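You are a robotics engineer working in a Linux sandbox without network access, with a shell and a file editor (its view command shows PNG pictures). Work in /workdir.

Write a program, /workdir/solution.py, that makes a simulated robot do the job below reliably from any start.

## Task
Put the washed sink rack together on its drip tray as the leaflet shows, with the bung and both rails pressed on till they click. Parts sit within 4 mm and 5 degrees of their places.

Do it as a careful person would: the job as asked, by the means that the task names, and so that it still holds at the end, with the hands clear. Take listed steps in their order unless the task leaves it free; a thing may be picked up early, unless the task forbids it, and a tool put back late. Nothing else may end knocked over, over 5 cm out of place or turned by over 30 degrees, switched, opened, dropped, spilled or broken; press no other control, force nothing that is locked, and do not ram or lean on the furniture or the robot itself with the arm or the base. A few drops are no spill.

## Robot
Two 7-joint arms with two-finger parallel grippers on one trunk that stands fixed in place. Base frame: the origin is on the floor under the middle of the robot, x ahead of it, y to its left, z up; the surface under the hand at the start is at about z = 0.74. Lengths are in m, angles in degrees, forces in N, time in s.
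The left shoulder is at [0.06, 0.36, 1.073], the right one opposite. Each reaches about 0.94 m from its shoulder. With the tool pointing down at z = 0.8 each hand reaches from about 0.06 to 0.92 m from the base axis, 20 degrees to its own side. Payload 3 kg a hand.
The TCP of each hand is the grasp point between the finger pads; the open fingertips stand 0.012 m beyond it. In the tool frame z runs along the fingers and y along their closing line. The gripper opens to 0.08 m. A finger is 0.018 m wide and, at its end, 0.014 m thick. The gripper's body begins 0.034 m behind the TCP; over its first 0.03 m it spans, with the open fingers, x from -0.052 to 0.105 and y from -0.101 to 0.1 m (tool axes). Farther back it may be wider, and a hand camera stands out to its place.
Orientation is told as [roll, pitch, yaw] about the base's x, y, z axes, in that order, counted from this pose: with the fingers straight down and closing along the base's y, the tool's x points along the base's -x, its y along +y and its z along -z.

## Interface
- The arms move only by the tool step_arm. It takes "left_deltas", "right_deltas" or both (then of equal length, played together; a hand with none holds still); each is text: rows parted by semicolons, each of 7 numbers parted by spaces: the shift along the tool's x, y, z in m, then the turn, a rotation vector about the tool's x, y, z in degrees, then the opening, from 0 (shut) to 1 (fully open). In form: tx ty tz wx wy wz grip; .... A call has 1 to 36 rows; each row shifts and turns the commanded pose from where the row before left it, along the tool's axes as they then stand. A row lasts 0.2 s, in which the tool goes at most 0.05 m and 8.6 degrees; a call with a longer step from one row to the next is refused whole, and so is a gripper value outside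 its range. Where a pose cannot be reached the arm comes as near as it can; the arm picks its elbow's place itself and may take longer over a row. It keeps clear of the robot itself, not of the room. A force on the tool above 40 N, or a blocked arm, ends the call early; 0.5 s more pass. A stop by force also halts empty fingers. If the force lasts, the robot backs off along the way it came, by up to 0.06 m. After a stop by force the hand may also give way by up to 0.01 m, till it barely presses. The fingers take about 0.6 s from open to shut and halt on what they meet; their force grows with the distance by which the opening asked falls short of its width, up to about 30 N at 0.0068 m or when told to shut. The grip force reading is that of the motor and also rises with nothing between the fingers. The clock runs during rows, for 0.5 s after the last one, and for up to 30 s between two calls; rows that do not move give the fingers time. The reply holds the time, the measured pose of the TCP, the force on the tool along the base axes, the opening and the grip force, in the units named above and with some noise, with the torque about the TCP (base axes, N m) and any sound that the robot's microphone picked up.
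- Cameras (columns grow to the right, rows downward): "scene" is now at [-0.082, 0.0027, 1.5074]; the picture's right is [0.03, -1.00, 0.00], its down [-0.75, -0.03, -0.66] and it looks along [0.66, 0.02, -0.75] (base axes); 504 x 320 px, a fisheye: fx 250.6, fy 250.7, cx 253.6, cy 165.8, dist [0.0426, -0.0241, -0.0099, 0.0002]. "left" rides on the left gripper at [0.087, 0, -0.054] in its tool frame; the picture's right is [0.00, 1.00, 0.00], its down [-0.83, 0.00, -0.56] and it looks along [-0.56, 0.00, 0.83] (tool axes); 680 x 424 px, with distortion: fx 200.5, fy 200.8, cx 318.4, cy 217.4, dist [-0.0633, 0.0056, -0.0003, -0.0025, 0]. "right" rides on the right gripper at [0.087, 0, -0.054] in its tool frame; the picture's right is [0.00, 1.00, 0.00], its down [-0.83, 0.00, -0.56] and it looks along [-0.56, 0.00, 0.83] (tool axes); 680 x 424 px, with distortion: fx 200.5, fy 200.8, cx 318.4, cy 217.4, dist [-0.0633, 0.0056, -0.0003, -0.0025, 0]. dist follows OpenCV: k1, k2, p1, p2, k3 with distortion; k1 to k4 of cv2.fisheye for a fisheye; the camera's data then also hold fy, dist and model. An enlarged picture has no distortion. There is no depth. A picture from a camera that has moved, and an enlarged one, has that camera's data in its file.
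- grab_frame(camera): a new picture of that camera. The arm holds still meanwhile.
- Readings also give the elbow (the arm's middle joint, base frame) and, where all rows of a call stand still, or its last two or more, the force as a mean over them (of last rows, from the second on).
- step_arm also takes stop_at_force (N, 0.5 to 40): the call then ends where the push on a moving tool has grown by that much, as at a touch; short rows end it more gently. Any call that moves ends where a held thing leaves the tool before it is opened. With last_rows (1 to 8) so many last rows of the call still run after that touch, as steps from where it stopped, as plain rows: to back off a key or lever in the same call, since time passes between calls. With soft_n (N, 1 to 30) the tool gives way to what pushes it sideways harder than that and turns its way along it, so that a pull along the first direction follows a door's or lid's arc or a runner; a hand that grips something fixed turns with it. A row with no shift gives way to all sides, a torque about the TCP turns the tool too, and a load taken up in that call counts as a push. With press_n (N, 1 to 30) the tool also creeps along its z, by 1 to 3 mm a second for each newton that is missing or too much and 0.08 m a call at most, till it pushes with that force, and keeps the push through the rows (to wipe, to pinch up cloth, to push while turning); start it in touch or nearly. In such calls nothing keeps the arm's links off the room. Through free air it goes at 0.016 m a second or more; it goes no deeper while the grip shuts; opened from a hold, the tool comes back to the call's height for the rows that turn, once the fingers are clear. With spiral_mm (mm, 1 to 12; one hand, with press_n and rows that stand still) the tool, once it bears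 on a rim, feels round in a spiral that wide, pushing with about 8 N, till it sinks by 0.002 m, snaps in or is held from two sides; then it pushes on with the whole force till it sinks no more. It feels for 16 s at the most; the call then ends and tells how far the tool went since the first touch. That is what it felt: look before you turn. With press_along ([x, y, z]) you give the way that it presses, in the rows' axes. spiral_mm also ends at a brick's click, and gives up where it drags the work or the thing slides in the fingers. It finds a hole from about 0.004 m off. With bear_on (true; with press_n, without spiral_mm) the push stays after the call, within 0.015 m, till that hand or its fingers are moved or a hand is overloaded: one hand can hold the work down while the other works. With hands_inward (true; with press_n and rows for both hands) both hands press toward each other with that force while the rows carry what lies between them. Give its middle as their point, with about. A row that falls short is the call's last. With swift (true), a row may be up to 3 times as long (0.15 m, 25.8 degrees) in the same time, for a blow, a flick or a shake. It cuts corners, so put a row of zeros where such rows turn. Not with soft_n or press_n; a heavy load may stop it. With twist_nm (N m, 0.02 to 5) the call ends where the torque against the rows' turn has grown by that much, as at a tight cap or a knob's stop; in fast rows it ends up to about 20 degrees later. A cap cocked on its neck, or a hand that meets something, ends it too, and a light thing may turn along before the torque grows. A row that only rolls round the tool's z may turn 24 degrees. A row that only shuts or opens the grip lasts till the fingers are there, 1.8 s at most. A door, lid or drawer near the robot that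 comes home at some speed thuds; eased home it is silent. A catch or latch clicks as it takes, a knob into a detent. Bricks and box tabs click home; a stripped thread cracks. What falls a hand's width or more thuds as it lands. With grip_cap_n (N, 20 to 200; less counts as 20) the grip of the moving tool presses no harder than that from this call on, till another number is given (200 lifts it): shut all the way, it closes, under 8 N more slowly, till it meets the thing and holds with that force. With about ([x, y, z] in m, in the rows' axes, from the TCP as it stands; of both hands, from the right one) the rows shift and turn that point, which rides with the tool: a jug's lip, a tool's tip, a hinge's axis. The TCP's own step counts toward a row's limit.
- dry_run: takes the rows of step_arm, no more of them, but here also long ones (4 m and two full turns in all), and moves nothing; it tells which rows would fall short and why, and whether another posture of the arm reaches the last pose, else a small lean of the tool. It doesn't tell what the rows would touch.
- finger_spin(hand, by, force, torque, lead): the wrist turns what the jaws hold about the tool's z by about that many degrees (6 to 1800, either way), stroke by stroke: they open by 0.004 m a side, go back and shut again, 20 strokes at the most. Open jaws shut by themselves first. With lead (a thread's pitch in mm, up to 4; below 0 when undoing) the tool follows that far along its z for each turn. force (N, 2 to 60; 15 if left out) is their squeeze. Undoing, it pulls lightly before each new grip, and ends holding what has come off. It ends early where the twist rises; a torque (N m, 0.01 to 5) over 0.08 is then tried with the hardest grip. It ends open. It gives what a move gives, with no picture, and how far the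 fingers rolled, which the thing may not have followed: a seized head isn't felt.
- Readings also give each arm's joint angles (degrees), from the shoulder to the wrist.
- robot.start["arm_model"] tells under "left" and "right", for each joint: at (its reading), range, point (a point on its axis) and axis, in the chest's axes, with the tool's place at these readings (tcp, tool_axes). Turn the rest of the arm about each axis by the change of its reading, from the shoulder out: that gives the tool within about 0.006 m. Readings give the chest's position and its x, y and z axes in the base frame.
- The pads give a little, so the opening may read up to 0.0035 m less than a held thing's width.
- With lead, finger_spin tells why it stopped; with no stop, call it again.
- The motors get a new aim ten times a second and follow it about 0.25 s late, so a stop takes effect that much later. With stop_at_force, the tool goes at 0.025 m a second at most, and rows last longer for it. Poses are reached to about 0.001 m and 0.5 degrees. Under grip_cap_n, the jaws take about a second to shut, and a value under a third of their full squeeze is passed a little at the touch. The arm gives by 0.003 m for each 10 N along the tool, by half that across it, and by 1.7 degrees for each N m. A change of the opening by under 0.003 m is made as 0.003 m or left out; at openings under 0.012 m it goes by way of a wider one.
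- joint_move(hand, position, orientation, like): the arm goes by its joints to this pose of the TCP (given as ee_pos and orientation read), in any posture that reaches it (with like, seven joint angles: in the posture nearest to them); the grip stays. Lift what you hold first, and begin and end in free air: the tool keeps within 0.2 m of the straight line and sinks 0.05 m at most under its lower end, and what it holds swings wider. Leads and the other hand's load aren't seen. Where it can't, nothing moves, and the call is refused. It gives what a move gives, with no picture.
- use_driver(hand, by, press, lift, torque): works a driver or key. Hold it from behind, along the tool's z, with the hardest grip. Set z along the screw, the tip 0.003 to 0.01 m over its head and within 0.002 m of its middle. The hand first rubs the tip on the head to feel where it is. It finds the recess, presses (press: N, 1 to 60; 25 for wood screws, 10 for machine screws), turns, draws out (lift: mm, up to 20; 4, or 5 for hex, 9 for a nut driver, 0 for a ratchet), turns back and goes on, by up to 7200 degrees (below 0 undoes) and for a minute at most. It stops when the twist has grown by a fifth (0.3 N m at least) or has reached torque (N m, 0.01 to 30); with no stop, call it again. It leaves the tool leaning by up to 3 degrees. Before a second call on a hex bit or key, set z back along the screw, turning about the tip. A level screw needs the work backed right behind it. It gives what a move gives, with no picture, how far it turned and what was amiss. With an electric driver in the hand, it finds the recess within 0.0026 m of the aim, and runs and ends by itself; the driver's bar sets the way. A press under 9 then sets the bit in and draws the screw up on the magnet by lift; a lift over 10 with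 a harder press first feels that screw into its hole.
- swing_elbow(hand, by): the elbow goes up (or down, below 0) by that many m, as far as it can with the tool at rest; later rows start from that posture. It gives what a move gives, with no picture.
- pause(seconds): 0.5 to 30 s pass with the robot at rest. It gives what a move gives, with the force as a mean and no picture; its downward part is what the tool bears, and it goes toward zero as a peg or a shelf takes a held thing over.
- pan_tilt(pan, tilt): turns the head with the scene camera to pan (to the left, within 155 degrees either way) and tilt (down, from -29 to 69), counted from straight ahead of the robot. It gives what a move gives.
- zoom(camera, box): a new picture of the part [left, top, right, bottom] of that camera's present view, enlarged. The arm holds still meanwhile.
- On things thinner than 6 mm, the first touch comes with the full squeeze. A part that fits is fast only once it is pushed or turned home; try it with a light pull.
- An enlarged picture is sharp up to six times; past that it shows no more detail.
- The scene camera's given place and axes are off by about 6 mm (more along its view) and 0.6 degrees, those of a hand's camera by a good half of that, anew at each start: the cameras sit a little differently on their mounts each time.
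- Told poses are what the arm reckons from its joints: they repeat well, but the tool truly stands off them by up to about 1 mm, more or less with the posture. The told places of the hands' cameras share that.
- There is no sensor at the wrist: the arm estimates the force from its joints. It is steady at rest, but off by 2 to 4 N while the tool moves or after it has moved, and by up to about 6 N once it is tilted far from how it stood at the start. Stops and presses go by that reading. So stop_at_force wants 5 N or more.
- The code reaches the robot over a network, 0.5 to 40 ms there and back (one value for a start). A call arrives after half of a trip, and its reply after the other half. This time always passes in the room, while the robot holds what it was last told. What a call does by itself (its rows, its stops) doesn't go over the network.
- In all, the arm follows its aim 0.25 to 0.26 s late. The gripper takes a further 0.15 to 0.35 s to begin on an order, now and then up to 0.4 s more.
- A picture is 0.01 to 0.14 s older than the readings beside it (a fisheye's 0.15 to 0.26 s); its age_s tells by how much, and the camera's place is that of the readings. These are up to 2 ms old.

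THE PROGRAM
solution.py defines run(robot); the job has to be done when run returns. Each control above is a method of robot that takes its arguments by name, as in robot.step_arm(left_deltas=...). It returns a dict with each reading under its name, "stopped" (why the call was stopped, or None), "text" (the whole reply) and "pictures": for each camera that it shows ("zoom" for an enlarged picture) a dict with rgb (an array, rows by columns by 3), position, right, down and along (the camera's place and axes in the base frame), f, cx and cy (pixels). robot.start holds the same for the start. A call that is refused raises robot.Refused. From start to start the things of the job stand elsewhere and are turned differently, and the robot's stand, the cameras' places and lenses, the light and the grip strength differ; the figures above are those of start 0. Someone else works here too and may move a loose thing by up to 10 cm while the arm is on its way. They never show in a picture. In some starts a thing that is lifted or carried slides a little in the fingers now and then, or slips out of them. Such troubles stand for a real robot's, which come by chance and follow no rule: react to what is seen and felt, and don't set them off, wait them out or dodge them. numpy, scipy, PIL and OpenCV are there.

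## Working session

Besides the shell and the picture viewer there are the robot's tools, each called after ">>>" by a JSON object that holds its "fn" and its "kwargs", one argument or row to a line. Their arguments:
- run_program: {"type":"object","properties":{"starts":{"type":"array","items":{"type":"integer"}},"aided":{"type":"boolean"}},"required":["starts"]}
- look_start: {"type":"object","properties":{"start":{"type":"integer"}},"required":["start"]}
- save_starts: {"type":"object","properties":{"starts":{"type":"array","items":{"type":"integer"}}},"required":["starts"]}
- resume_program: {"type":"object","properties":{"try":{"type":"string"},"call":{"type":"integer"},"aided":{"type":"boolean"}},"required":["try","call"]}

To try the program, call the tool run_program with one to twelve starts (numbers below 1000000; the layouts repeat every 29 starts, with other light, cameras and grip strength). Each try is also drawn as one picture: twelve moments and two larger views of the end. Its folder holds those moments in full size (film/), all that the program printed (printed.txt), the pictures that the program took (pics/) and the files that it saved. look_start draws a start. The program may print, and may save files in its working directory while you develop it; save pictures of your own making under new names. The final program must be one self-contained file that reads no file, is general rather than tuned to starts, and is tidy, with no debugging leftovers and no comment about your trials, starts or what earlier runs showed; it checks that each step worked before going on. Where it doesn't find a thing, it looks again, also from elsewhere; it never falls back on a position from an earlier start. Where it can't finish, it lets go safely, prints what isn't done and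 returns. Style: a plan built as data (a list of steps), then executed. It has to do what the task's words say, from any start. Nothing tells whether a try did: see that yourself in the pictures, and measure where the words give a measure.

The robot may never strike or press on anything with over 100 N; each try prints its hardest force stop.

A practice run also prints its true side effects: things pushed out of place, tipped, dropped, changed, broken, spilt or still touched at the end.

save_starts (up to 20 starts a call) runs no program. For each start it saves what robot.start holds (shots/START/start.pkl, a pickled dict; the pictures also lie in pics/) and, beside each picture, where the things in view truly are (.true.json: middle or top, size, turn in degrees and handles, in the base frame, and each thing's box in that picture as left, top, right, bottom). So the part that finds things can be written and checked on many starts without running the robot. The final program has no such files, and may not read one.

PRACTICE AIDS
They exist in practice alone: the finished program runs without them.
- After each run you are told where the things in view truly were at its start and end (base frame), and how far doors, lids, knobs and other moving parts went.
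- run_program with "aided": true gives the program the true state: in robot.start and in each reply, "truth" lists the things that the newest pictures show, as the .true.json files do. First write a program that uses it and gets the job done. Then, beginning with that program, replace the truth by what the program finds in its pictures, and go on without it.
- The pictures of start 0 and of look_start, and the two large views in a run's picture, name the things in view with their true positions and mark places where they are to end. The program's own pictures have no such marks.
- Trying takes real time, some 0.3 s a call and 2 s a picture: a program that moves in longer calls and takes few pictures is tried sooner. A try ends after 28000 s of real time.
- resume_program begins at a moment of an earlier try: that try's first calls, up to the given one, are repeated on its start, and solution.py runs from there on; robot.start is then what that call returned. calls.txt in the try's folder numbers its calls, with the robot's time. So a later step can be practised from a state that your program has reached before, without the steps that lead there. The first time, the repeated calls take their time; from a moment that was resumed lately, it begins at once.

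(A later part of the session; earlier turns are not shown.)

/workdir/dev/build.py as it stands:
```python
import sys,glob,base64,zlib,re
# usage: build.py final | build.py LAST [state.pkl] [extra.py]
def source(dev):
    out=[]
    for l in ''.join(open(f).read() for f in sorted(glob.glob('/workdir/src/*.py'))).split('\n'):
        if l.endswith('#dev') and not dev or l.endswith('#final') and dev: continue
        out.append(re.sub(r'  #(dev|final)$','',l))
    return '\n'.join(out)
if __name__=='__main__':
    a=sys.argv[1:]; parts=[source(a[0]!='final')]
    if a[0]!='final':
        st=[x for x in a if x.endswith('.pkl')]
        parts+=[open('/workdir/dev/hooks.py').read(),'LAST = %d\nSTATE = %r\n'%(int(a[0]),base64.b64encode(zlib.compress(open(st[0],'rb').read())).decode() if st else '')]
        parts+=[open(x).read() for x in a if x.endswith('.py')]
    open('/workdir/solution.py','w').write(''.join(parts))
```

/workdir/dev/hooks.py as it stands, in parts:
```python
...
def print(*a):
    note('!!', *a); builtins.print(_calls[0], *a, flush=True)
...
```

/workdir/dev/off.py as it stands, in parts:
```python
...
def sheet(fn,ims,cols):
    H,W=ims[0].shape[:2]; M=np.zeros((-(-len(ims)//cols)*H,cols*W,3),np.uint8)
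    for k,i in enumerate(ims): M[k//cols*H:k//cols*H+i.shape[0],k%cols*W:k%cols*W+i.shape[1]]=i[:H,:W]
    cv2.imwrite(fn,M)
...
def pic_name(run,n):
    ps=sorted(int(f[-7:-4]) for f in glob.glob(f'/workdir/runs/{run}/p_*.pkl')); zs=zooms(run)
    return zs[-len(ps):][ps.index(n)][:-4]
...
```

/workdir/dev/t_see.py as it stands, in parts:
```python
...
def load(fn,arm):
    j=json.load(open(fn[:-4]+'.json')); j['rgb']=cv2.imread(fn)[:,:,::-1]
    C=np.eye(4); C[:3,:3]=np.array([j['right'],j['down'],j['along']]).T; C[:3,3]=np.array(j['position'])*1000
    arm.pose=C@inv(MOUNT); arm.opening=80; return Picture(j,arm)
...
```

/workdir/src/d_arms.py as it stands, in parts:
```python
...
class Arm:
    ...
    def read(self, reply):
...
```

```bash
cd /workdir && awk '$1>=355 && $1<=430' runs/060_start228/notes.txt | grep -v "  sees" | cut -c1-150; echo; awk '$1>=548 && $1<=590' runs/060_start228/notes.txt | grep -v "  sees" | cut -c1-150 | head -24
```

```text
355 rack [ 0.1 -0.1  0.2] 0.01 [773.4 100. ] 0.76 475
355 after [ 0.4 -0.2  0.3 -0.1  0.   0.1] 0.74 154
355 == left rail
355 take rail left 1.3 [-20.  -0.  18.] [-72.4   0.    0.   -0. ] [-0.1  0.  -0.   0. ]
361 before take [ 0.5 -0.2  0.3  0.   0.  -0. ] 0.95 228
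364 gripped 23.2 [-0.1 -0.1  0.5 -0.1 -0.1  0.4] [-2.1 -3.1 -0.5]
368 !! left rail: let fall on purpose
370 LOST rail [645.5  42.2 740. ]
379 rack [-0.5  0.3  0. ] 0.39 [772.8 100.3] 0.63 2930
379   fallen rail [619.   19.5 747. ] [-0.  0.  1.] [118. 103. 101.  97.  99.  90.] 0.78
385   fallen rail [619.   19.2 747.5] [ 0. -0.  1.] [129. 128. 110. 111. 101.  99.] 0.82
385 take rail left 3.4 [30.   0.8 18. ] [-78.9   0.8  -4.    0. ] [ 0.2  0.  -0.   0. ]
392 before take [ 0.6 -0.   0.2 -0.   0.  -0. ] 0.9 236
395 gripped 23.5 [ 0.2 -0.2  0.2  0.2 -0.  -0.1] [-1.6 -2.3  1.9]
398 in hand [ 0.1  0.3 -0.4  0.  -0.  -0.1] 0.82 139
398 rack [ 0.6 -0.9  1. ] -0.2 [772.9  99.3] 0.62 186
398 base [-0. -0. -0.] -0.03 0.72 135
403 down [0.5 0.5 0.2] [-1.  -3.   5.1]
404 pressed [ 1.7 -0.6 -1. ] 0
404 RETRY
407 in hand [ 0.1 -0.  -0.9  0.   0.2  0. ] 0.85 134
407 rack [0.1 0.3 1.1] 0.02 [773.   99.6] 0.63 218
407 base [-0.1 -0.1 -0. ] -0.01 0.69 152
412 down [ 0.8 -0.6 -0.3] [-3.4 -2.3  5.8]
413 pressed [ 1.8 -0.5 -0.3] 0
416 FINGERTIPS
421 FINGERTIPS
427 rack [1.5 0.1 0.9] -0.28 [773.8  99.8] 0.63 218
427 after [ 0.  -1.2 -0.2  0.   0.   0.1] 0.88 228
427 !! left rail: the left rail does not click
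428 take rail left 0.6 [ 0. -0. 16.] [-0.2  0.  -0.   0. ] [-0.2  0.  -0.   0. ]

550 rack [1.9 1.  0.7] -0.28 [777.4  99.7] 0.62 218
550 after [ 0.1 -0.7 -0.1  0.   0.   0.3] 0.84 228
550 !! left rail: the left rail does not click
550 !! GAVE UP the left rail failed 5 times
550 == right rail
550 take rail left 0.9 [-10.  -0.  16.] [-0.9 -0.  -0.   0. ] [-180.9   -0.    -0.     0. ]
555 before take [ 0.   0.1 -0.1  0.  -0.  -0. ] 0.88 228
558 gripped 23.2 [-0.   0.5  1.   0.  -0.5  0.3] [-0.3 -4.3  1.2]
561 in hand [ 0.2  0.1 -0.2 -0.  -0.   0.1] 0.89 113
561 rack [ 1.5 -0.7  0.3] -0.01 [778.9  99.1] 0.68 488
561 base [-0.1 -0.3  0.3] -0.1 0.67 202
565 down [ 0.6 -0.3  0.2] [-3.7 -2.4  2.4]
566 pressed [ 1.3 -0.8  0.3] 0
566 RETRY
569 in hand [ 0.   0.1 -0.1 -0.  -0.2  0. ] 0.93 127
569 rack [ 0.  -0.1  0.3] -0.05 [779.  99.] 0.66 589
569 base [-0.3 -0.1  0.2] -0.07 0.77 183
574 down [ 0.8 -0.1  0.6] [-2.3 -1.6  2.8]
575 pressed [ 1.8 -0.6  0.1] 0
578 FINGERTIPS
583 FINGERTIPS
589 rack [ 0.7 -0.1  0.3] 0.12 [779.5  98.8] 0.67 457
589 after [ 0.3 -0.1  0.1  0.   0.  -0. ] 0.91 228
589 !! right rail: the right rail does not click
```

```bash
cd /workdir && cat > /tmp/a.py <<'EOF'
exec(open('/workdir/dev/off.py').read())
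run='060_start228'
ims=[cv2.rotate(cv2.imread(pic_name(run,n)+'.png'),cv2.ROTATE_180) for n in (361,392,385,398,427,589)]
sheet('/tmp/m.jpg',[cv2.resize(i,None,fx=.8,fy=.8,interpolation=cv2.INTER_AREA) for i in ims],3)
EOF
python3 /tmp/a.py; python3 -c "
import json
for t in json.load(open('/workdir/shots/228/pics/000_scene.true.json'))['things']:
    if 'rail' in t['name']: print(t)"; grep -h "fallen rail" runs/0*/notes.txt | grep -c .; grep "fallen rail" runs/0*/notes.txt | cut -d: -f1 | uniq | tr '\n' ' '; grep -n "heard" runs/060_start228/notes.txt | cut -c1-80 | tr '\n' ';'
```

```text
{'name': 'clamp rail', 'centre': [0.575, 0.232, 0.747], 'size': [0.024, 0.2, 0.014], 'yaw': 17.0, 'tilt': 0, 'foot_top_z': [0.74, 0.754], 'box': [200, 127, 250, 139]}
{'name': 'clamp rail', 'centre': [0.596, -0.035, 0.747], 'size': [0.024, 0.2, 0.014], 'yaw': 17.0, 'tilt': 0, 'foot_top_z': [0.74, 0.754], 'box': [265, 131, 314, 143]}
54
runs/033_start1/notes.txt runs/033_start10/notes.txt runs/033_start3/notes.txt runs/035_start12/notes.txt runs/035_start2/notes.txt runs/035_start6/notes.txt runs/035_start8/notes.txt runs/036_start2/notes.txt runs/036_start6/notes.txt runs/036_start8/notes.txt runs/042_start61/notes.txt runs/043_start62/notes.txt runs/045_start1/notes.txt runs/045_start10/notes.txt runs/045_start12/notes.txt runs/045_start62/notes.txt runs/045_start7/notes.txt runs/060_start1001/notes.txt runs/060_start228/notes.txt runs/060_start265/notes.txt runs/060_start276/notes.txt runs/060_start284/notes.txt 37:39    heard: snap;
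```

View /tmp/m.jpg

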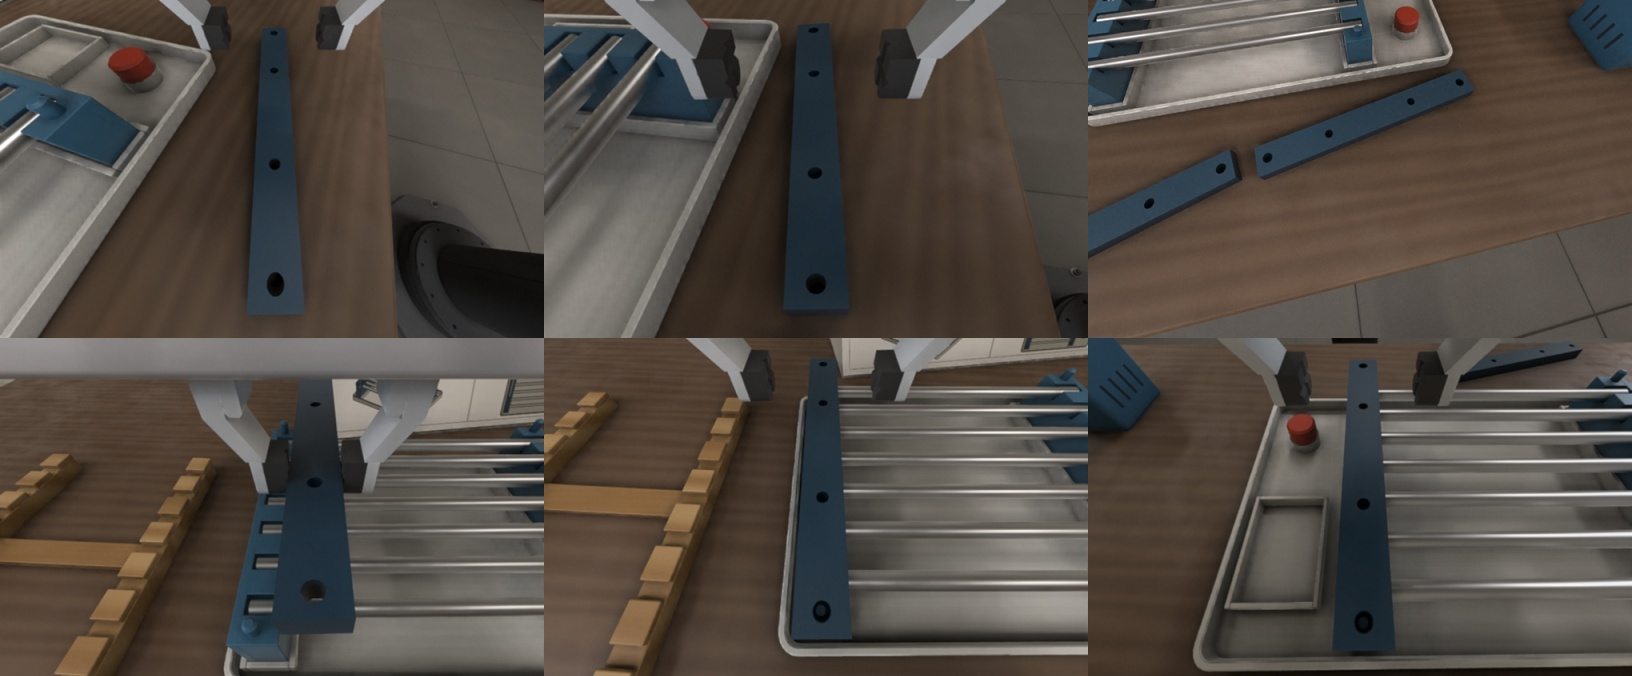

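```bash
cd /workdir && cat > solution.py <<'EOF'
def run(robot):
    for t in robot.grab_frame(camera="left")["truth"]["things"] if isinstance(robot.start.get("truth"), dict) else robot.grab_frame(camera="left")["truth"]:
        if "rail" in t["name"]:
            print({k: v for k, v in t.items() if k != "box"})
EOF
```

```text
(no output)
```

>>> {"fn": "resume_program", "kwargs": {
  "try": "060_start228",
  "call": 392,
  "aided": true
}}

```text
start 228: the program ran to its end; ended at 854 s after 1 calls; force stops 0; side effects: none; picture: runs/061_start228/film.png
truly, at the start (base frame, m): rack end middle [0.819, -0.118, 0.77], turned -94.0 degrees; rack end middle [0.777, -0.185, 0.77], turned 93.0 degrees; rack rod middle [0.667, 0.44, 0.759], turned 177.0 degrees; rack rod middle [0.699, 0.438, 0.759], turned 177.0 degrees; rack rod middle [0.73, 0.436, 0.759], turned 177.0 degrees; rack rod middle [0.762, 0.434, 0.759], turned 177.0 degrees; rack rod middle [0.794, 0.433, 0.759], turned 177.0 degrees; rack rod middle [0.826, 0.431, 0.759], turned 177.0 degrees; rack rod middle [0.858, 0.429, 0.759], turned 177.0 degrees; plate hoop middle [0.9, -0.281, 0.778], turned -114.0 degrees; plate hoop middle [0.884, -0.317, 0.778], turned -114.0 degrees; chopstick holder middle [0.66, -0.252, 0.785], turned -91.0 degrees; cross divider middle [0.745, -0.352, 0.792], turned -116.0 degrees; drain bung middle [0.592, -0.177, 0.752], turned -80.0 degrees; clamp rail middle [0.575, 0.232, 0.747], turned 17.0 degrees; clamp rail middle [0.596, -0.035, 0.747], turned 17.0 degrees
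truly, at the end (base frame, m): rack end middle [0.774, 0.019, 0.774], turned -90.0 degrees; rack end middle [0.774, 0.249, 0.774], turned 90.0 degrees; rack rod middle [0.851, 0.133, 0.788], turned 0.0 degrees; rack rod middle [0.826, 0.134, 0.788], turned -180.0 degrees; rack rod middle [0.8, 0.134, 0.788], turned 0.0 degrees; rack rod middle [0.774, 0.134, 0.788], turned 0.0 degrees; rack rod middle [0.748, 0.134, 0.788], turned 0.0 degrees; rack rod middle [0.722, 0.134, 0.788], turned 0.0 degrees; rack rod middle [0.696, 0.134, 0.788], turned 0.0 degrees; plate hoop middle [0.9, -0.281, 0.778], turned -114.0 degrees; plate hoop middle [0.884, -0.317, 0.778], turned -114.0 degrees; chopstick holder middle [0.66, -0.252, 0.785], turned -91.0 degrees; cross divider middle [0.745, -0.352, 0.792], turned -116.0 degrees; drain bung middle [0.715, -0.038, 0.76], turned 31.0 degrees; clamp rail middle [0.575, 0.232, 0.747], turned 17.0 degrees; clamp rail middle [0.62, 0.019, 0.747], turned -169.0 degrees
{'name': 'clamp rail', 'centre': [0.575, 0.232, 0.747], 'size': [0.024, 0.2, 0.014], 'yaw': 17.0, 'tilt': 0, 'foot_top_z': [0.74, 0.754]}
{'name': 'clamp rail', 'centre': [0.62, 0.019, 0.747], 'size': [0.024, 0.2, 0.014], 'yaw': -169.0, 'tilt': 180, 'foot_top_z': [0.74, 0.754]}
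```

```bash
cd /workdir && python3 dev/build.py final; awk '$1>=185 && $1<=280' runs/060_start265/notes.txt | grep -v "  sees" | cut -c1-140
```

```text
186 support [ 0.3  0.1  0.1 -0.  -0.  -0. ] 0.79 197
186   slide [-0.1  0.4 -0. ]
186 before take [ 0.6 -0.6  0.  -0.  -0.   0. ] 0.68 144
189 gripped 9.0 [ 0.8 -0.3  0.5  0.2 -0.2 -0.2] [-0.2 -0.5 -0.2]
193 !! rod 2: let fall on purpose
195 LOST rod [749.9 393.7 759. ]
201 rack [-0.8  0.2  0.3] -0.13 [774.9  99.6] 0.74 1437
201   fallen rod [750.3 392.9 758.5] [-0.1  0.9 -0.3] [76. 74. 72. 71. 71. 70.] 0.44
207   fallen rod [750.3 392.8 758.6] [-0.1  0.8  0.5] [72. 70. 67. 65. 65. 65.] 0.45
207 take rod left 6.0 [29.   3.8  7. ] [-81.8   5.9 -27.4   0. ] [-91.4   7.6 -36.    0. ]
212   slide [ 0. -0.  0.]
212 before take [-0.1  3.4 -0.1 -0.   0.   0.1] 0.57 123
215 gripped 9.0 [ 0.9 -0.   0.3  0.2 -0.2 -0.5] [1.4 0.  2.7]
218   slide [  0.  -20.8   0.1]
218 in hand [-21.7   1.3  -2.5   0.1  -0.   -0.1] 0.52 64
218 rack [-1.  -0.9  0.9] -0.1 [773.8  98.7] 0.84 193
218 base [-0.   0.1  0. ] -0.0 0.85 142
223 down [ 0.3 -0.9 -1.7] [ 1.1 -0.8  5.2]
227 rack [0.2 0.3 0.6] 0.09 [774.1  99. ] 0.81 174
227 after [ 9.4  0.1  8.2  0.4  0.  -0.5] 0.38 77
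227 !! rod 2: the rod 2 does not sit in its place
228 take rod left 2.5 [30.   1.1  7.9] [-90.5   0.3 -16.    0. ] [-89.9   0.  -32.    0. ]
233   slide [ 0. -0. -0.]
233 before take [ 5.8 -8.  -0.8  0.  -0.1  0.5] 0.61 168
236 gripped 0.0 [-0.5  0.   0.2 -0.3  0.1  0.3] [-0.6 -1.3  1. ]
236 !! rod 2: the rod is not in the fingers
238 LOST rod [843.5 139.9 796.8]
244 rack [-0.2  0.2  0. ] 0.03 [775.4  99.8] 0.68 3207
244   fallen rod [824.3 155.8 777. ] [-0.2  0.9  0.3] [51. 50. 50. 50. 49. 49.] 0.53
250   fallen rod [834.6 155.1 776.8] [ 0.2 -0.5 -0.8] [55. 53. 53. 53. 53. 52.] 0.45
250 take rod left 9.1 [61.   3.3  7.2] [-89.7   5.2 -23.9   0. ] [-88.7  -7.6 -32.    0. ]
255   slide [-0.   0.6  0.1]
255 before take [ 0.7  1.3 -0.1 -0.1 -0.  -0.5] 0.56 173
258 gripped 9.1 [-0.5  0.1  0.5 -0.2 -0.1  0.2] [-0.6 -0.1  0.9]
261   slide [-0.  19.8 -0.1]
261 in hand [18.3  0.9 -2.6 -0.   0.1 -0.1] 0.64 66
261 rack [ 0.6 -0.4  0.9] -0.15 [776.2  99.7] 0.83 252
261 base [0.  0.  0.1] 0.01 0.87 128
266 down [ 1.1  0.5 -1.3] [0.7 0.4 3.7]
270 rack [-0.4  0.1  1. ] -0.08 [775.7  99.8] 0.87 153
270 after [-6.3 -0.3 -2.5 -1.3 -0.   2.6] 0.71 93
270 !! rod 2: the rod 2 does not sit in its place
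271 take rod left 2.0 [30. -0.  6.] [-87.4  -0.9  -8.    0. ] [-90.1  -0.1 -40.    0. ]
276   slide [ -0.3 -20.2   0.4]
276 before take [-20.7  -8.4  -1.    0.1   0.5  -3.3] 0.49 135
278 gripped 16.6 [  0.6   2.6 -10.2  -0.3  -0.2  -0.2] [ 0.2 -1.2  2.3]
278 !! rod 2: the rod is not in the fingers
278 !! GAVE UP the rod 2 failed 5 times
280 LOST rod [830.8 114.1 786.4]
```

```bash
cd /workdir; wc -l src/*.py; ls; ls dev; cat src/g_job.py
```

```text
   112 src/a_poses.py
   286 src/b_shapes.py
   491 src/c_seeing.py
   180 src/d_arms.py
   198 src/e_planning.py
   344 src/f_scene.py
   562 src/g_job.py
  2173 total
__pycache__
dev
old
pics
runs
shots
solution.py
src
start0
base.py
build.py
cam.py
drops.py
fall.py
fit0.pkl
fit0.py
fit1.pkl
fit1.py
geo.py
hooks.py
joints.py
mont.py
off.py
ortho.py
raw.py
slides.py
stat.py
sub.py
summ.py
sumry.py
t_cal.py
t_cal2.py
t_cams.py
t_det.py
t_div.py
t_div2.py
t_drag.py
t_dropview.py
t_end.py
t_fall.py
t_fall2.py
t_fallen62.py
t_fallplan.py
t_feas.py
t_flip.py
t_hand.py
t_hoopfall.py
t_hoopfall2.py
t_hope.py
t_lines.py
t_meet.py
t_mem.py
t_mount.py
t_plan.py
t_rodfall.py
t_see.py
t_steel.py
t_survey.py
t_take.py
t_top.py
t_tray.py
t_v.py
x_dropdata.py
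x_droptest.py
x_jam.py
x_slidetest.py
x_survey.py
xbase.py

# ------------------------------------------------------------------------------ job

@dataclass
class Step:
    """Put a part of this kind at `place` on the thing named `base`.

    The part goes in by `depth`, and a light push brings it within `slack` of its place.
    """
    name: str
    kind: str
    base: str
    place: np.ndarray
    depth: float
    slack: float = 3.0
    clicks: bool = False

    @property
    def places(self):
        return [self.place @ turn for turn in ALIKE[self.kind]]


PLAN = [
    Step("bung", "bung", "tray", shift(*DRAIN, 7), 8.7, slack=10, clicks=True),
    Step("right end", "end", "tray", shift(*RIGHT_POCKET, TRAY_FLOOR), 11.6),
    Step("left end", "end", "tray", shift(*LEFT_POCKET, TRAY_FLOOR) @ HALF_TURN, 11.6),
    *[Step(f"rod {i + 1}", "rod", "left end", shift((i - 3) * NOTCH_PITCH, 115, 44) @ spin(Z, 90), 11)
      for i in range(7)],
    Step("left rail", "rail", "left end", shift(z=END_HEIGHT), 10, slack=4, clicks=True),
    Step("right rail", "rail", "right end", shift(z=END_HEIGHT), 10, slack=4, clicks=True),
    Step("left hoop", "hoop", "left rail", shift(), RAIL_HEIGHT),
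    Step("right hoop", "hoop", "right rail", shift(), RAIL_HEIGHT),
    Step("holder", "holder", "tray", shift(*HOLDER_POCKET, TRAY_FLOOR), 11.6),
    Step("divider", "divider", "holder", shift(z=3.3), 86.5),
]

# A hoop changes hands in the right rail, which both arms reach.
HOOP_RELAY = Step("hoop relay", "hoop", "right rail", shift(), RAIL_HEIGHT)

# The turns of a part that leave it looking the same.
ALIKE = {"bung": [spin(Z, turn) for turn in range(0, 360, 10)], "end": [np.eye(4)],
         "rod": [spin(Z, turn) @ spin(X, roll) for turn in (0, 180) for roll in range(-72, 73, 8)],
         **dict.fromkeys(("rail", "hoop", "holder", "divider"), [np.eye(4), HALF_TURN])}

# How far beside its seat a part is held while both are looked at, so that it doesn't hide the seat.
ASIDE = {"end": 30, "rail": 30, "hoop": 12}

MOVABLE = ("holder", "divider", "end", "bung", "rail")
TIGHT, AWKWARD, HOPELESS = 3.0, 5.5, 25.0
TRIES = 5


@dataclass
class Choice:
    """A way to take a part to a seat, and what speaks against it; with `then`, the other hand takes over in the air."""
    cost: float
    grip: Grip
    seat: np.ndarray
    arm: Arm
    part: Thing
    then: "Choice" = None


class Job(Workplace):
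    """Takes the parts and puts them in."""

    begun = None

    def seats(self, step):
        return [self.placed[step.base].pose @ place for place in step.places]

    def choose(self, parts, seats, things=None):
        best = Choice(HOPELESS, None, None, None, parts[0])
        for part in parts:
            others = [thing for thing in things or self.things if thing is not part]
            for arm in sorted(self.arms.values(), key=lambda arm: norm(arm.shoulder - part.middle)):
                taking = functools.partial(taking_cost, arm, part, others)
                cost, grip, seat = best_grip(arm, part.kind, seats, others, best.cost, taking)
                best = Choice(cost, grip, seat, arm, part) if grip else best
                if part.tipped:
                    best = self.choose_handover(arm, part, seats, others, best)
        return best

    def choose_handover(self, giver, part, seats, others, best):
        """A better way, if there is one, in which this arm picks up a tipped part and hands it to the other."""
        taker = self.other(giver)
        costs = {grip: grip.cost + taking_cost(giver, part, others, grip, best.cost) for grip in SIDE_GRIPS[part.kind]}
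        for first in sorted(costs, key=costs.get)[:12]:
            taking = functools.partial(meeting_cost, giver, first, taker)
            cost, grip, seat = best_grip(taker, part.kind, seats, others, best.cost - costs[first], taking)
            if grip:
                best = Choice(costs[first] + cost, first, seat, giver, part, Choice(cost, grip, seat, taker, part))
        return best

    def candidates(self, step):
        """The loose parts that the step may use; once it has had one in hand, it keeps to that."""
        parts = self.loose(step.kind) or [self.add(self.find(step.kind, self.things))]
        if not parts[0]:
            raise Trouble(f"no {step.kind} is to be seen")
        if self.begun in parts:
            return [self.begun]
        return [min(parts, key=lambda rod: rod.middle[0])] if step.kind == "rod" else parts

    # ---- taking and setting down

    def still_there(self, arm, part, grip):
        """Takes a wide look at the part's place and tells whether all is as it was."""
        return self.nothing_moved(self.look_from(arm, arm.over(part.middle, arm.posture(part.pose @ grip.coming)[3])))

    def sight_part(self, part, support, picture):
        """Locates a part that is about to be taken; tells whether it is there."""
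        tries, least = near_and_far(1.5, 1.5, 0.5, 0, 0, 1), 0.42
        if support and part not in self.dropped:
            # Steel has faint outlines, so its wooden support tells better where it is.
            found = fit([support], [picture], np.array([1, 1, 0.4, 0, 0, 0.4]), self.things)
            note("support", untwist(inv(support.pose) @ found.move @ support.pose), found.support, found.count)  #dev
            if found.support > 0.5:
                self.move(self.with_riders(support), shift(z=-found.move[2, 3]) @ found.move)
                tries, least = [(np.eye(4), np.array([0.4, 0.4, 0.3, 0, 0, 0.2]))], 0.25
        found = locate(part, picture, tries, self.things)
        note("before take", untwist(inv(part.pose) @ found.move @ part.pose), found.support, found.count)  #dev
        show(picture, self.without(part) + [Thing(part.kind, found.move @ part.pose)])  #dev
        if found.support > least:
            part.pose = shift(z=-found.move[2, 3]) @ found.move @ part.pose
        return found.support > least

    def take(self, choice):
        """Lifts the chosen part; gives False if the choice has to be made anew."""
        arm, part, grip = choice.arm, choice.part, choice.grip
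        note("take", part.kind, arm.side, round(choice.cost, 1), grip.coming[:3, 3], arm.posture(part.pose @ grip.coming)[3:], arm.posture(choice.seat @ grip.holding)[3:])  #dev
        if not self.still_there(arm, part, grip):
            return False
        arm.grip = min(grip.opening + 20, 80)
        self.travel(arm, shift(z=50) @ part.pose @ grip.coming)
        if not self.nothing_moved(arm.look()):
            return False
        support = self.support_of(part)
        if not self.sight_part(part, support, arm.look(part.extent)):
            self.find_again(part)
            return False
        self.load, self.confirmed = self.grasp(choice), []
        self.check_grip()
        arm.go(shift(z=20) @ arm.aim, pace=6)
        self.check_grip()
        if support and support.kind == "block":
            self.check_left_behind(support)
        if choice.then:
            self.hand_over(choice.then)
        return True

    @staticmethod
    def grasp(choice):
        """Closes the fingers on the part, unless they meet something on their way to it."""
        arm, part, grip = choice.arm, choice.part, choice.grip
        target, arm.grip = part.pose @ grip.coming, grip.opening
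        arm.go(target @ shift(z=-25))
        if not arm.feel(target, 12, 5) or norm((arm.pose - target)[:3, 3]) < 3:
            arm.set_grip(0)
        note("gripped", arm.opening, untwist(inv(target) @ arm.pose), arm.force)  #dev
        hold = twist(untwist(inv(arm.pose) @ target) * (1, 0, 1, 0, 1, 0)) @ inv(grip.holding)
        return Load(arm, part, grip, hold, hold, part.pose, choice.seat, refuge=part.pose)

    def hand_over(self, choice):
        """The other hand takes the load in the air; whichever hand is then empty withdraws."""
        load, taker = self.load, choice.arm
        pose, _ = meeting(load.arm, load.grip, taker, choice.grip)
        note("meeting", load.arm.posture(pose @ load.grip.holding), taker.posture(pose @ choice.grip.coming))  #dev
        self.travel(load.arm, pose @ load.grip.holding)
        self.sight_load(pose)
        try:
            taker.go(load.pose @ choice.grip.coming @ shift(z=-90))
            taken = self.grasp(choice)
            if not taken.firm:
                raise Trouble(f"the {load.part.kind} does not change hands")
            taken.origin, taken.refuge = load.origin, choice.seat
            self.load, self.active = taken, taker
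        finally:
            empty = self.other(self.active)
            empty.set_grip(empty.opening + 5)
            empty.go(empty.aim @ shift(z=-70), pace=15)
            for arm in (empty, self.active):
                arm.go(parking(arm))
        self.use(taker)
        self.check_grip()

    def check_left_behind(self, block):
        """A hoop that jams in its block lifts the block too."""
        load = self.load
        load.part.pose = load.pose
        picture = load.arm.look(block.corners)
        flat, free = (fit([block], [picture], np.array(spread), self.things)
                      for spread in ((1, 1, 0.4, 0, 0, 0.8), (3, 3, 6, 5, 2, 2)))
        rise = (moved(free.move, block.corners) - block.corners)[:, 2].max()
        note("block", flat.support, free.support, rise)  #dev
        if free.support > flat.support + 0.2 and rise > 4:
            raise Trouble("the hoop jams in its block")

    def check_grip(self):
        if not self.load.firm:
            raise Trouble(f"the {self.load.part.kind} is not in the fingers")

    def let_go(self):
        load, self.load = self.load, None
        load.part.pose = load.pose
        load.arm.follow([shift(z=max((load.arm.pose - load.arm.aim)[2, 3], 0)) @ load.arm.aim] * 2)
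        load.arm.set_grip(load.grip.width + 4.5)
        load.arm.go(load.arm.aim @ shift(z=-25), pace=8)

    def look_at_load(self, seat):
        """A picture that shows the part in the fingers and its seat, and the part's fit in it."""
        load = self.load
        self.check_grip()
        load.part.pose = load.pose
        surroundings = seat[:3, 3] + 40 * np.array([X, -X, Y, -Y])
        picture = load.arm.look(np.r_[load.part.extent, moved(seat, load.part.shape.corners), surroundings])
        # A rod's outline tells little about its distance from the camera.
        spread, margin = (HELD * (1, 1, 0.3, 1, 0.3, 1), 0.2) if load.part.kind == "rod" else (HELD, 0.04)
        tries = [(np.eye(4), spread), (load.sag(0), spread), (load.sag(SAG / 2), HELD * (3, 1, 2.5, 3, 3, 1))]
        found = locate(load.part, picture, tries, self.things, picture.tool, margin)
        note("in hand", untwist(inv(picture.tool) @ found.move @ picture.tool), found.support, found.count)  #dev
        show(picture, self.without(load.part) + [Thing(load.part.kind, found.move @ load.part.pose)], "h")  #dev
        return picture, found

    def look_from_side(self, base):
        """A picture of the load by the other hand's camera, whose place is trued on the rack round `base`."""
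        part, watcher = self.load.part, self.other(self.load.arm)
        watcher.go(watcher.view(part.middle, 330, -60 * watcher.sign, 52))
        picture = watcher.look(np.r_[part.corners, base.corners])
        watcher.go(parking(watcher))
        found = best_fit(without_rods(self.placed.values()), [picture], near_and_far(1, 1, 1, 0, 0, 0.2), self.things,
                         upright_at(base.pose), margin=0.01)
        note("side rack", untwist(inv(base.pose) @ found.move @ base.pose), found.support, found.count)  #dev
        picture.tool = inv(found.move) @ picture.tool
        return picture

    def second_opinion(self, picture, found, base):
        """The hand's own camera sees a hoop end on and may miss that it has slid; gives the fit to go by."""
        load, pictures = self.load, [picture, self.look_from_side(base)]
        tries = [(load.sag(depth), HELD * (1.3, 1, 1.3, 2, 1.3, 1)) for depth in range(0, SAG + 1, 5)]
        second = best_fit([load.part], pictures, tries, self.things, picture.tool, margin=0)
        apart = norm(moved(second.move, load.part.corners) - moved(found.move, load.part.corners), axis=1).max()
        note("second", untwist(inv(picture.tool) @ second.move @ load.part.pose @ inv(load.first_hold)), second.support, second.count, "apart", apart)  #dev
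        show(pictures[1], self.without(load.part) + [Thing(load.part.kind, second.move @ load.part.pose)], "s")  #dev
        return second if apart > 1.5 and second.support > 0.45 else found

    def correct_hold(self, picture, found):
        load = self.load
        if found.support < 0.36:
            raise Trouble(f"the {load.part.kind} does not lie in the fingers as it should")
        load.part.pose = found.move @ load.part.pose
        load.hold = inv(picture.tool) @ load.part.pose

    def sight_load(self, seat):
        """Locates the part in the fingers."""
        self.correct_hold(*self.look_at_load(seat))

    def set_down(self, pose, look=True):
        """Stands the load on the table or wherever else `pose` is."""
        load = self.load
        self.travel(load.arm, shift(z=SAG + 15) @ load.tool_for(pose))
        if look:
            self.sight_load(pose)
        load.arm.go(shift(z=SAG + 12) @ load.tool_for(pose), pace=8)
        load.arm.trim(0.5)
        self.sink(pose, 2, 2.5)
        self.let_go()
        load.part.pose = pose

    def sink(self, pose, slack, pace):
        """Lowers the load toward the pose with a light push; tells whether it came within `slack` of it."""
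        load = self.load
        for force in (8, 11):
            load.arm.feel(shift(z=-2) @ load.tool_for(pose), force, pace)
            note("down", (load.pose - pose)[:3, 3], load.arm.force)  #dev
            self.check_grip()
            if load.height_over(pose) < slack:
                return True
        return False

    def free_places(self, part):
        """The nearest places on the table that leave the hand room all round."""
        axes = [np.arange(low + 70, high - 69, 30) for low, high in WORKTOP]
        spots = np.stack(np.meshgrid(*axes), -1).reshape(-1, 2)
        taken = np.concatenate([thing.cloud[::3, :2] for thing in self.things])
        radius = norm(part.shape.high[:2])
        spots = [spot for spot in spots if norm(taken - spot, axis=1).min() > radius + 75]
        spots.sort(key=lambda spot: norm(spot - part.pose[:2, 3]))
        return [shift(*spot - part.pose[:2, 3]) @ part.pose for spot in spots[:12:2]]

    def make_room(self, parts, seats, cost):
        """Sets aside the neighbour that is most in the way of a grip; tells whether there was one."""
        near = [thing for thing in self.loose(*MOVABLE) if thing not in parts
                and any(norm(part.cloud - thing.middle, axis=1).min() < 130 for part in parts)]
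        near.sort(key=lambda thing: -thing.shape.high[2])
        costs = {thing: self.choose(parts, seats, self.without(thing)).cost for thing in near}
        for thing in sorted(near, key=costs.get):
            if costs[thing] < cost - 2 or cost == HOPELESS:
                choice = self.choose([thing], self.free_places(thing))
                note("make room", thing.kind, cost, costs[thing], choice.cost)  #dev
                if choice.cost < cost:
                    if self.take(choice):
                        self.set_down(choice.seat)
                    return True
        return False

    def poise_over(self, arm, part, tool):
        """Brings the shut fingertips just over the part, with the hand turned like `tool` and straight above it."""
        rise = part.corners[:, 2].max() - moved(tool, FINGERTIPS * Z)[2]
        arm.set_grip(0)
        self.travel(arm, shift(z=rise + 7) @ tool)

    def slide_clear(self, rail, seats, cost):
        """Slides a rail that leaves no room for a finger beside it, if that helps; tells whether it does."""
        others = self.without(rail)
        slid = [Thing("rail", rail.pose @ shift(x, y)) for y in (14, -14, 0) for x in (0, 25, -25)]
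        slid = [thing for thing in slid if room_round(thing.shape.boxes, shift(z=5) @ thing.pose, others).min() > 4]
        choice = self.choose(slid or [rail], seats, others)
        note("slide", cost, choice.cost, (choice.part.pose - rail.pose)[:3, 3])  #dev
        if choice.cost > cost - 1.5:
            return False
        arm, move = choice.arm, choice.part.pose @ inv(rail.pose)
        if self.still_there(arm, rail, choice.grip):
            self.poise_over(arm, rail, rail.pose @ choice.grip.coming)
            arm.wipe(move @ arm.aim, 10)
            self.lift_off(arm)
            rail.pose = move @ rail.pose
            found = best_fit([rail], [arm.look(rail.corners)], near_and_far(2, 2, 0.4, 0, 0, 1), self.things)
            note("slid", untwist(inv(rail.pose) @ found.move @ rail.pose), found.support)  #dev
            if found.support > 0.5:
                rail.pose = shift(z=-found.move[2, 3]) @ found.move @ rail.pose
        return True

    def drag_out(self, part):
        """Drags a fallen part into the open with the fingertips, if they reach it."""
        others, cloud = self.without(part), part.cloud
        spot = cloud[(2 * cloud[:, 2] - norm((cloud - part.middle)[:, :2], axis=1)).argmax()]
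        move, offers = shift(*way_out(part, others)), []
        for arm, yaw, lean in itertools.product(self.arms.values(), range(0, 360, 30), (0, 15, 30)):
            tool = tool_pose(spot, yaw, -lean * Y) @ shift(z=-FINGERTIPS)
            cost = max(stance_cost(arm, pose, 0, others, part, HOPELESS) for pose in (tool, move @ tool))
            offers.append((cost + lean / 10, arm, tool))
        cost, arm, tool = min(offers, key=lambda offer: offer[0])
        note("drag", part.kind, spot, move[:3, 3], cost, arm.side, arm.posture(tool)[3:])  #dev
        if cost < HOPELESS:
            self.use(arm)
            arm.set_grip(0)
            self.travel(arm, tool @ shift(z=-8))
            arm.wipe(move @ arm.aim, 9)
            self.lift_off(arm)
            part.pose = move @ part.pose

    @staticmethod
    def lift_off(arm):
        arm.go(shift(z=40) @ arm.aim, pace=8)
        arm.set_grip(50)

    def fetch(self, step):
        """Takes a part for the step, making room and changing hands if need be; gives its seat."""
        for _ in range(2 * TRIES):
            parts, seats = self.candidates(step), self.seats(step)
            choice, relay = self.choose(parts, seats), False
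            if step.kind == "rail" and choice.cost > TIGHT and choice.part not in self.dropped:
                if self.slide_clear(choice.part, seats, choice.cost):
                    continue
            if choice.cost > AWKWARD:
                unhindered = self.without(*self.loose(*MOVABLE))
                stages = self.stages(step.kind)
                relay = self.choose(parts, stages, unhindered).cost + 2 < self.choose(parts, seats, unhindered).cost
                relay &= all(part in self.dropped or norm(part.middle - stage[:3, 3]) > 60
                             for part in parts for stage in stages)
                if relay:
                    seats, choice = stages, self.choose(parts, stages)
            if choice.cost > AWKWARD and self.make_room(parts, seats, choice.cost):
                continue
            if choice.cost == HOPELESS:
                if choice.part in self.dropped:
                    self.drag_out(choice.part)
                self.find_again(choice.part)
                raise Trouble(f"no hand can get at the {step.kind}")
            if self.take(choice):
                self.begun = choice.part
                if not relay:
                    return choice.seat
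                self.load.refuge = choice.seat
                if step.kind == "hoop":
                    self.put_in(HOOP_RELAY, choice.seat)
                else:
                    self.set_down(choice.seat)
                self.dropped.discard(choice.part)
        raise Trouble(f"the {step.kind} does not stay where it is seen")

    def stages(self, kind):
        """Places where a part can wait for a better grip, or for the other hand."""
        if kind == "hoop":
            return self.seats(HOOP_RELAY) if "right hoop" not in self.placed else []
        if kind == "rod":
            slots = [rest.pose @ slot for rest in self.loose("rest") for slot in CARRIED["rest"][1]]
            taken = [rod.middle for rod in self.loose("rod") if rod not in self.dropped]
            slots.sort(key=lambda slot: -min([norm(slot[:3, 3] - middle) for middle in taken], default=-slot[0, 3]))
            return [slot @ turn for slot in slots[:1] for turn in ALIKE[kind]]
        if "rod 1" in self.placed:
            return []
        floor = [self.placed["tray"].pose @ shift(0, y, TRAY_FLOOR) for y in (-35, -20)]
        return [place @ turn for place in floor for turn in (np.eye(4), HALF_TURN)]

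    # ---- putting in

    def line_up(self, step, place, side):
        """Holds the load near its seat, on that side if there is room, and locates both; gives the seat."""
        load, base = self.load, self.placed[step.base]
        seat = base.pose @ place
        hovers = [shift(0, way * ASIDE.get(step.kind, 0), step.depth + SAG + 6) @ load.tool_for(seat)
                  for way in (side, -side, 0)]
        self.travel(load.arm, max(hovers, key=lambda tool: min(
            load.arm.reach_to_spare(tool), self.room_at(tool, load.grip.width), 4)))
        picture, found = self.look_at_load(seat)
        self.follow_rack([picture], seat[:3, 3])
        self.correct_hold(picture, self.second_opinion(picture, found, base) if step.kind == "hoop" else found)
        bases = [thing for thing in self.placed.values() if thing.kind == base.kind]
        found = fit(bases, [picture], np.array([0.5, 0.5, 0.4, 0, 0, 0.15]), self.things, upright_at(seat))
        note("base", moved(found.move, seat[:3, 3]) - seat[:3, 3], heading(found.move), found.support, found.count)  #dev
        show(picture, self.things)  #dev
        return (found.move if found.support > 0.45 else np.eye(4)) @ base.pose @ place

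    def lower(self, step, seat):
        """Lowers the load into its seat, feeling round if it sticks; tells whether it went in."""
        load, arm = self.load, self.load.arm
        arm.go(shift(z=step.depth + SAG + 6) @ load.tool_for(seat), pace=8)
        if not arm.feel(shift(z=step.depth + 3) @ load.tool_for(seat), 10, 4):
            arm.trim(0.45)
        if self.sink(seat, step.slack, 1.5 if step.depth < 20 else 3):
            return True
        sag = load.height_over(seat) - step.depth
        if sag > 2:
            note("SAGGED", sag)  #dev
            load.hold = load.slide(min(sag / norm(arm.pose[2, [0, 2]]), SAG)) @ load.hold
            return False
        self.sight_load(seat)
        if load.height_over(seat) > step.slack:
            note("SPIRAL")  #dev
            arm.feel_round()
            arm.feel(shift(z=min(-load.height_over(seat) - 2, 0)) @ arm.aim, 8, 2)
            note("down", (load.pose - seat)[:3, 3], load.arm.force)  #dev
            self.check_grip()
        return load.height_over(seat) < step.slack

    @staticmethod
    def press(arm, force):
        arm.follow([shift(z=-i) @ arm.aim for i in range(1, 30)], stop_at_force=force)

    def put_in(self, step, seat):
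        """Puts the load in, clicks it home if it has a catch, lets go and sees that it sits."""
        load, base = self.load, self.placed[step.base]
        arm, clicks = load.arm, load.arm.clicks
        place = min(step.places, key=lambda place: norm((base.pose @ place - seat)[:3, :3]))
        for attempt in range(TRIES):
            seat = self.line_up(step, place, -arm.sign * (-1) ** attempt)
            if self.lower(step, seat):
                if step.clicks and arm.clicks == clicks:
                    if attempt and step.slack > step.depth:
                        arm.feel_round()
                    self.press(arm, 28)
                    note("pressed", (load.pose - seat)[:3, 3], arm.clicks - clicks)  #dev
                if not step.clicks or arm.clicks > clicks or attempt > 0:
                    break
            elif attempt and not step.clicks and load.height_over(seat) < 6.5:
                # It stops a little short each time, so it is home and has slid in the fingers.
                break
            note("RETRY")  #dev
            arm.go(shift(z=max(step.depth + 12 - load.height_over(seat), 5)) @ arm.aim, pace=6)
        else:
            raise Trouble(f"the {step.name} does not go in")
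        self.let_go()
        for force in (28, 35):
            if step.clicks and arm.clicks == clicks:
                note("FINGERTIPS")  #dev
                self.poise_over(arm, load.part, tool_pose(load.part.middle, arm.posture(arm.aim)[3]))
                self.press(arm, force)
                self.lift_off(arm)
        seated = self.sits(arm, load.part, base, place)
        if step.clicks and arm.clicks > clicks:
            load.part.pose = base.pose @ place
        elif step.clicks or not seated:
            self.dropped.add(load.part)
            raise Trouble(f"the {step.name} does not {'click' if seated else 'sit in its place'}")

    def sits(self, arm, part, base, place):
        """Looks whether the part is in its place; if not, notes where it is."""
        part.pose = base.pose @ place
        picture = arm.look(np.r_[part.corners, part.middle + 40 * np.array([X, -X, Y, -Y])])
        self.follow_rack([picture], part.middle)
        part.pose = base.pose @ place
        if part.kind == "end" and right_way_round(part, [picture], self.things) is not part:
            part.pose = part.pose @ HALF_TURN
            return False
        found = fit([part], [picture], 0.7 * FREE, self.things, shift(*part.middle))
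        if found.support < 0.55:
            found = best_fit([part], [picture], near_and_far(*1.5 * FREE), self.things, shift(*part.middle))
        off = untwist(shift(*-part.middle) @ found.move @ shift(*part.middle))
        note("after", off, found.support, found.count)  #dev
        show(picture, self.things)  #dev
        if found.support < 0.42 or norm(off[:3]) > 3.5 or norm(off[3:]) > 4.5:
            part.pose = found.move @ part.pose
            return False
        return True

    # ---- steps

    def free_hand(self):
        """After a mishap: puts back what is held, or looks for what was lost."""
        arm, load = self.active, self.load
        if load and load.firm:
            load.hold = load.first_hold
            self.use(arm)
            self.set_down(load.refuge, look=False)
            return
        self.load = None
        if load:
            arm.set_grip(load.grip.width + 4)
        arm.go(arm.aim @ shift(z=-30), pace=8)
        if load:
            load.part.pose = load.landing()
            self.dropped.add(load.part)
            self.begun = load.part
            self.find_again(load.part)

    def do(self, step):
        for attempt in range(TRIES):
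            try:
                if attempt:
                    self.free_hand()
                seat = self.fetch(step)
                part = self.load.part
                self.put_in(step, seat)
                self.placed[step.name] = part
                return
            except Trouble as trouble:
                print(f"{step.name}: {trouble}")
        raise Trouble(f"the {step.name} failed {TRIES} times")

    def withdraw(self):
        """Leaves both hands empty and clear of the work."""
        if self.load:
            self.free_hand()
        for arm in self.arms.values():
            self.park(arm)


def run(robot):
    job = Job(robot)
    try:
        job.survey()
        for step in PLAN:
            job.do(step)
    except (Trouble, robot.Refused) as trouble:
        print(f"Stopping: {trouble}")
    try:
        job.withdraw()
    except (Trouble, robot.Refused) as trouble:
        print(f"The hands are not clear: {trouble}")
    undone = [step.name for step in PLAN if step.name not in job.placed]
    print("Not done: " + ", ".join(undone) if undone else "The rack is together.")
```

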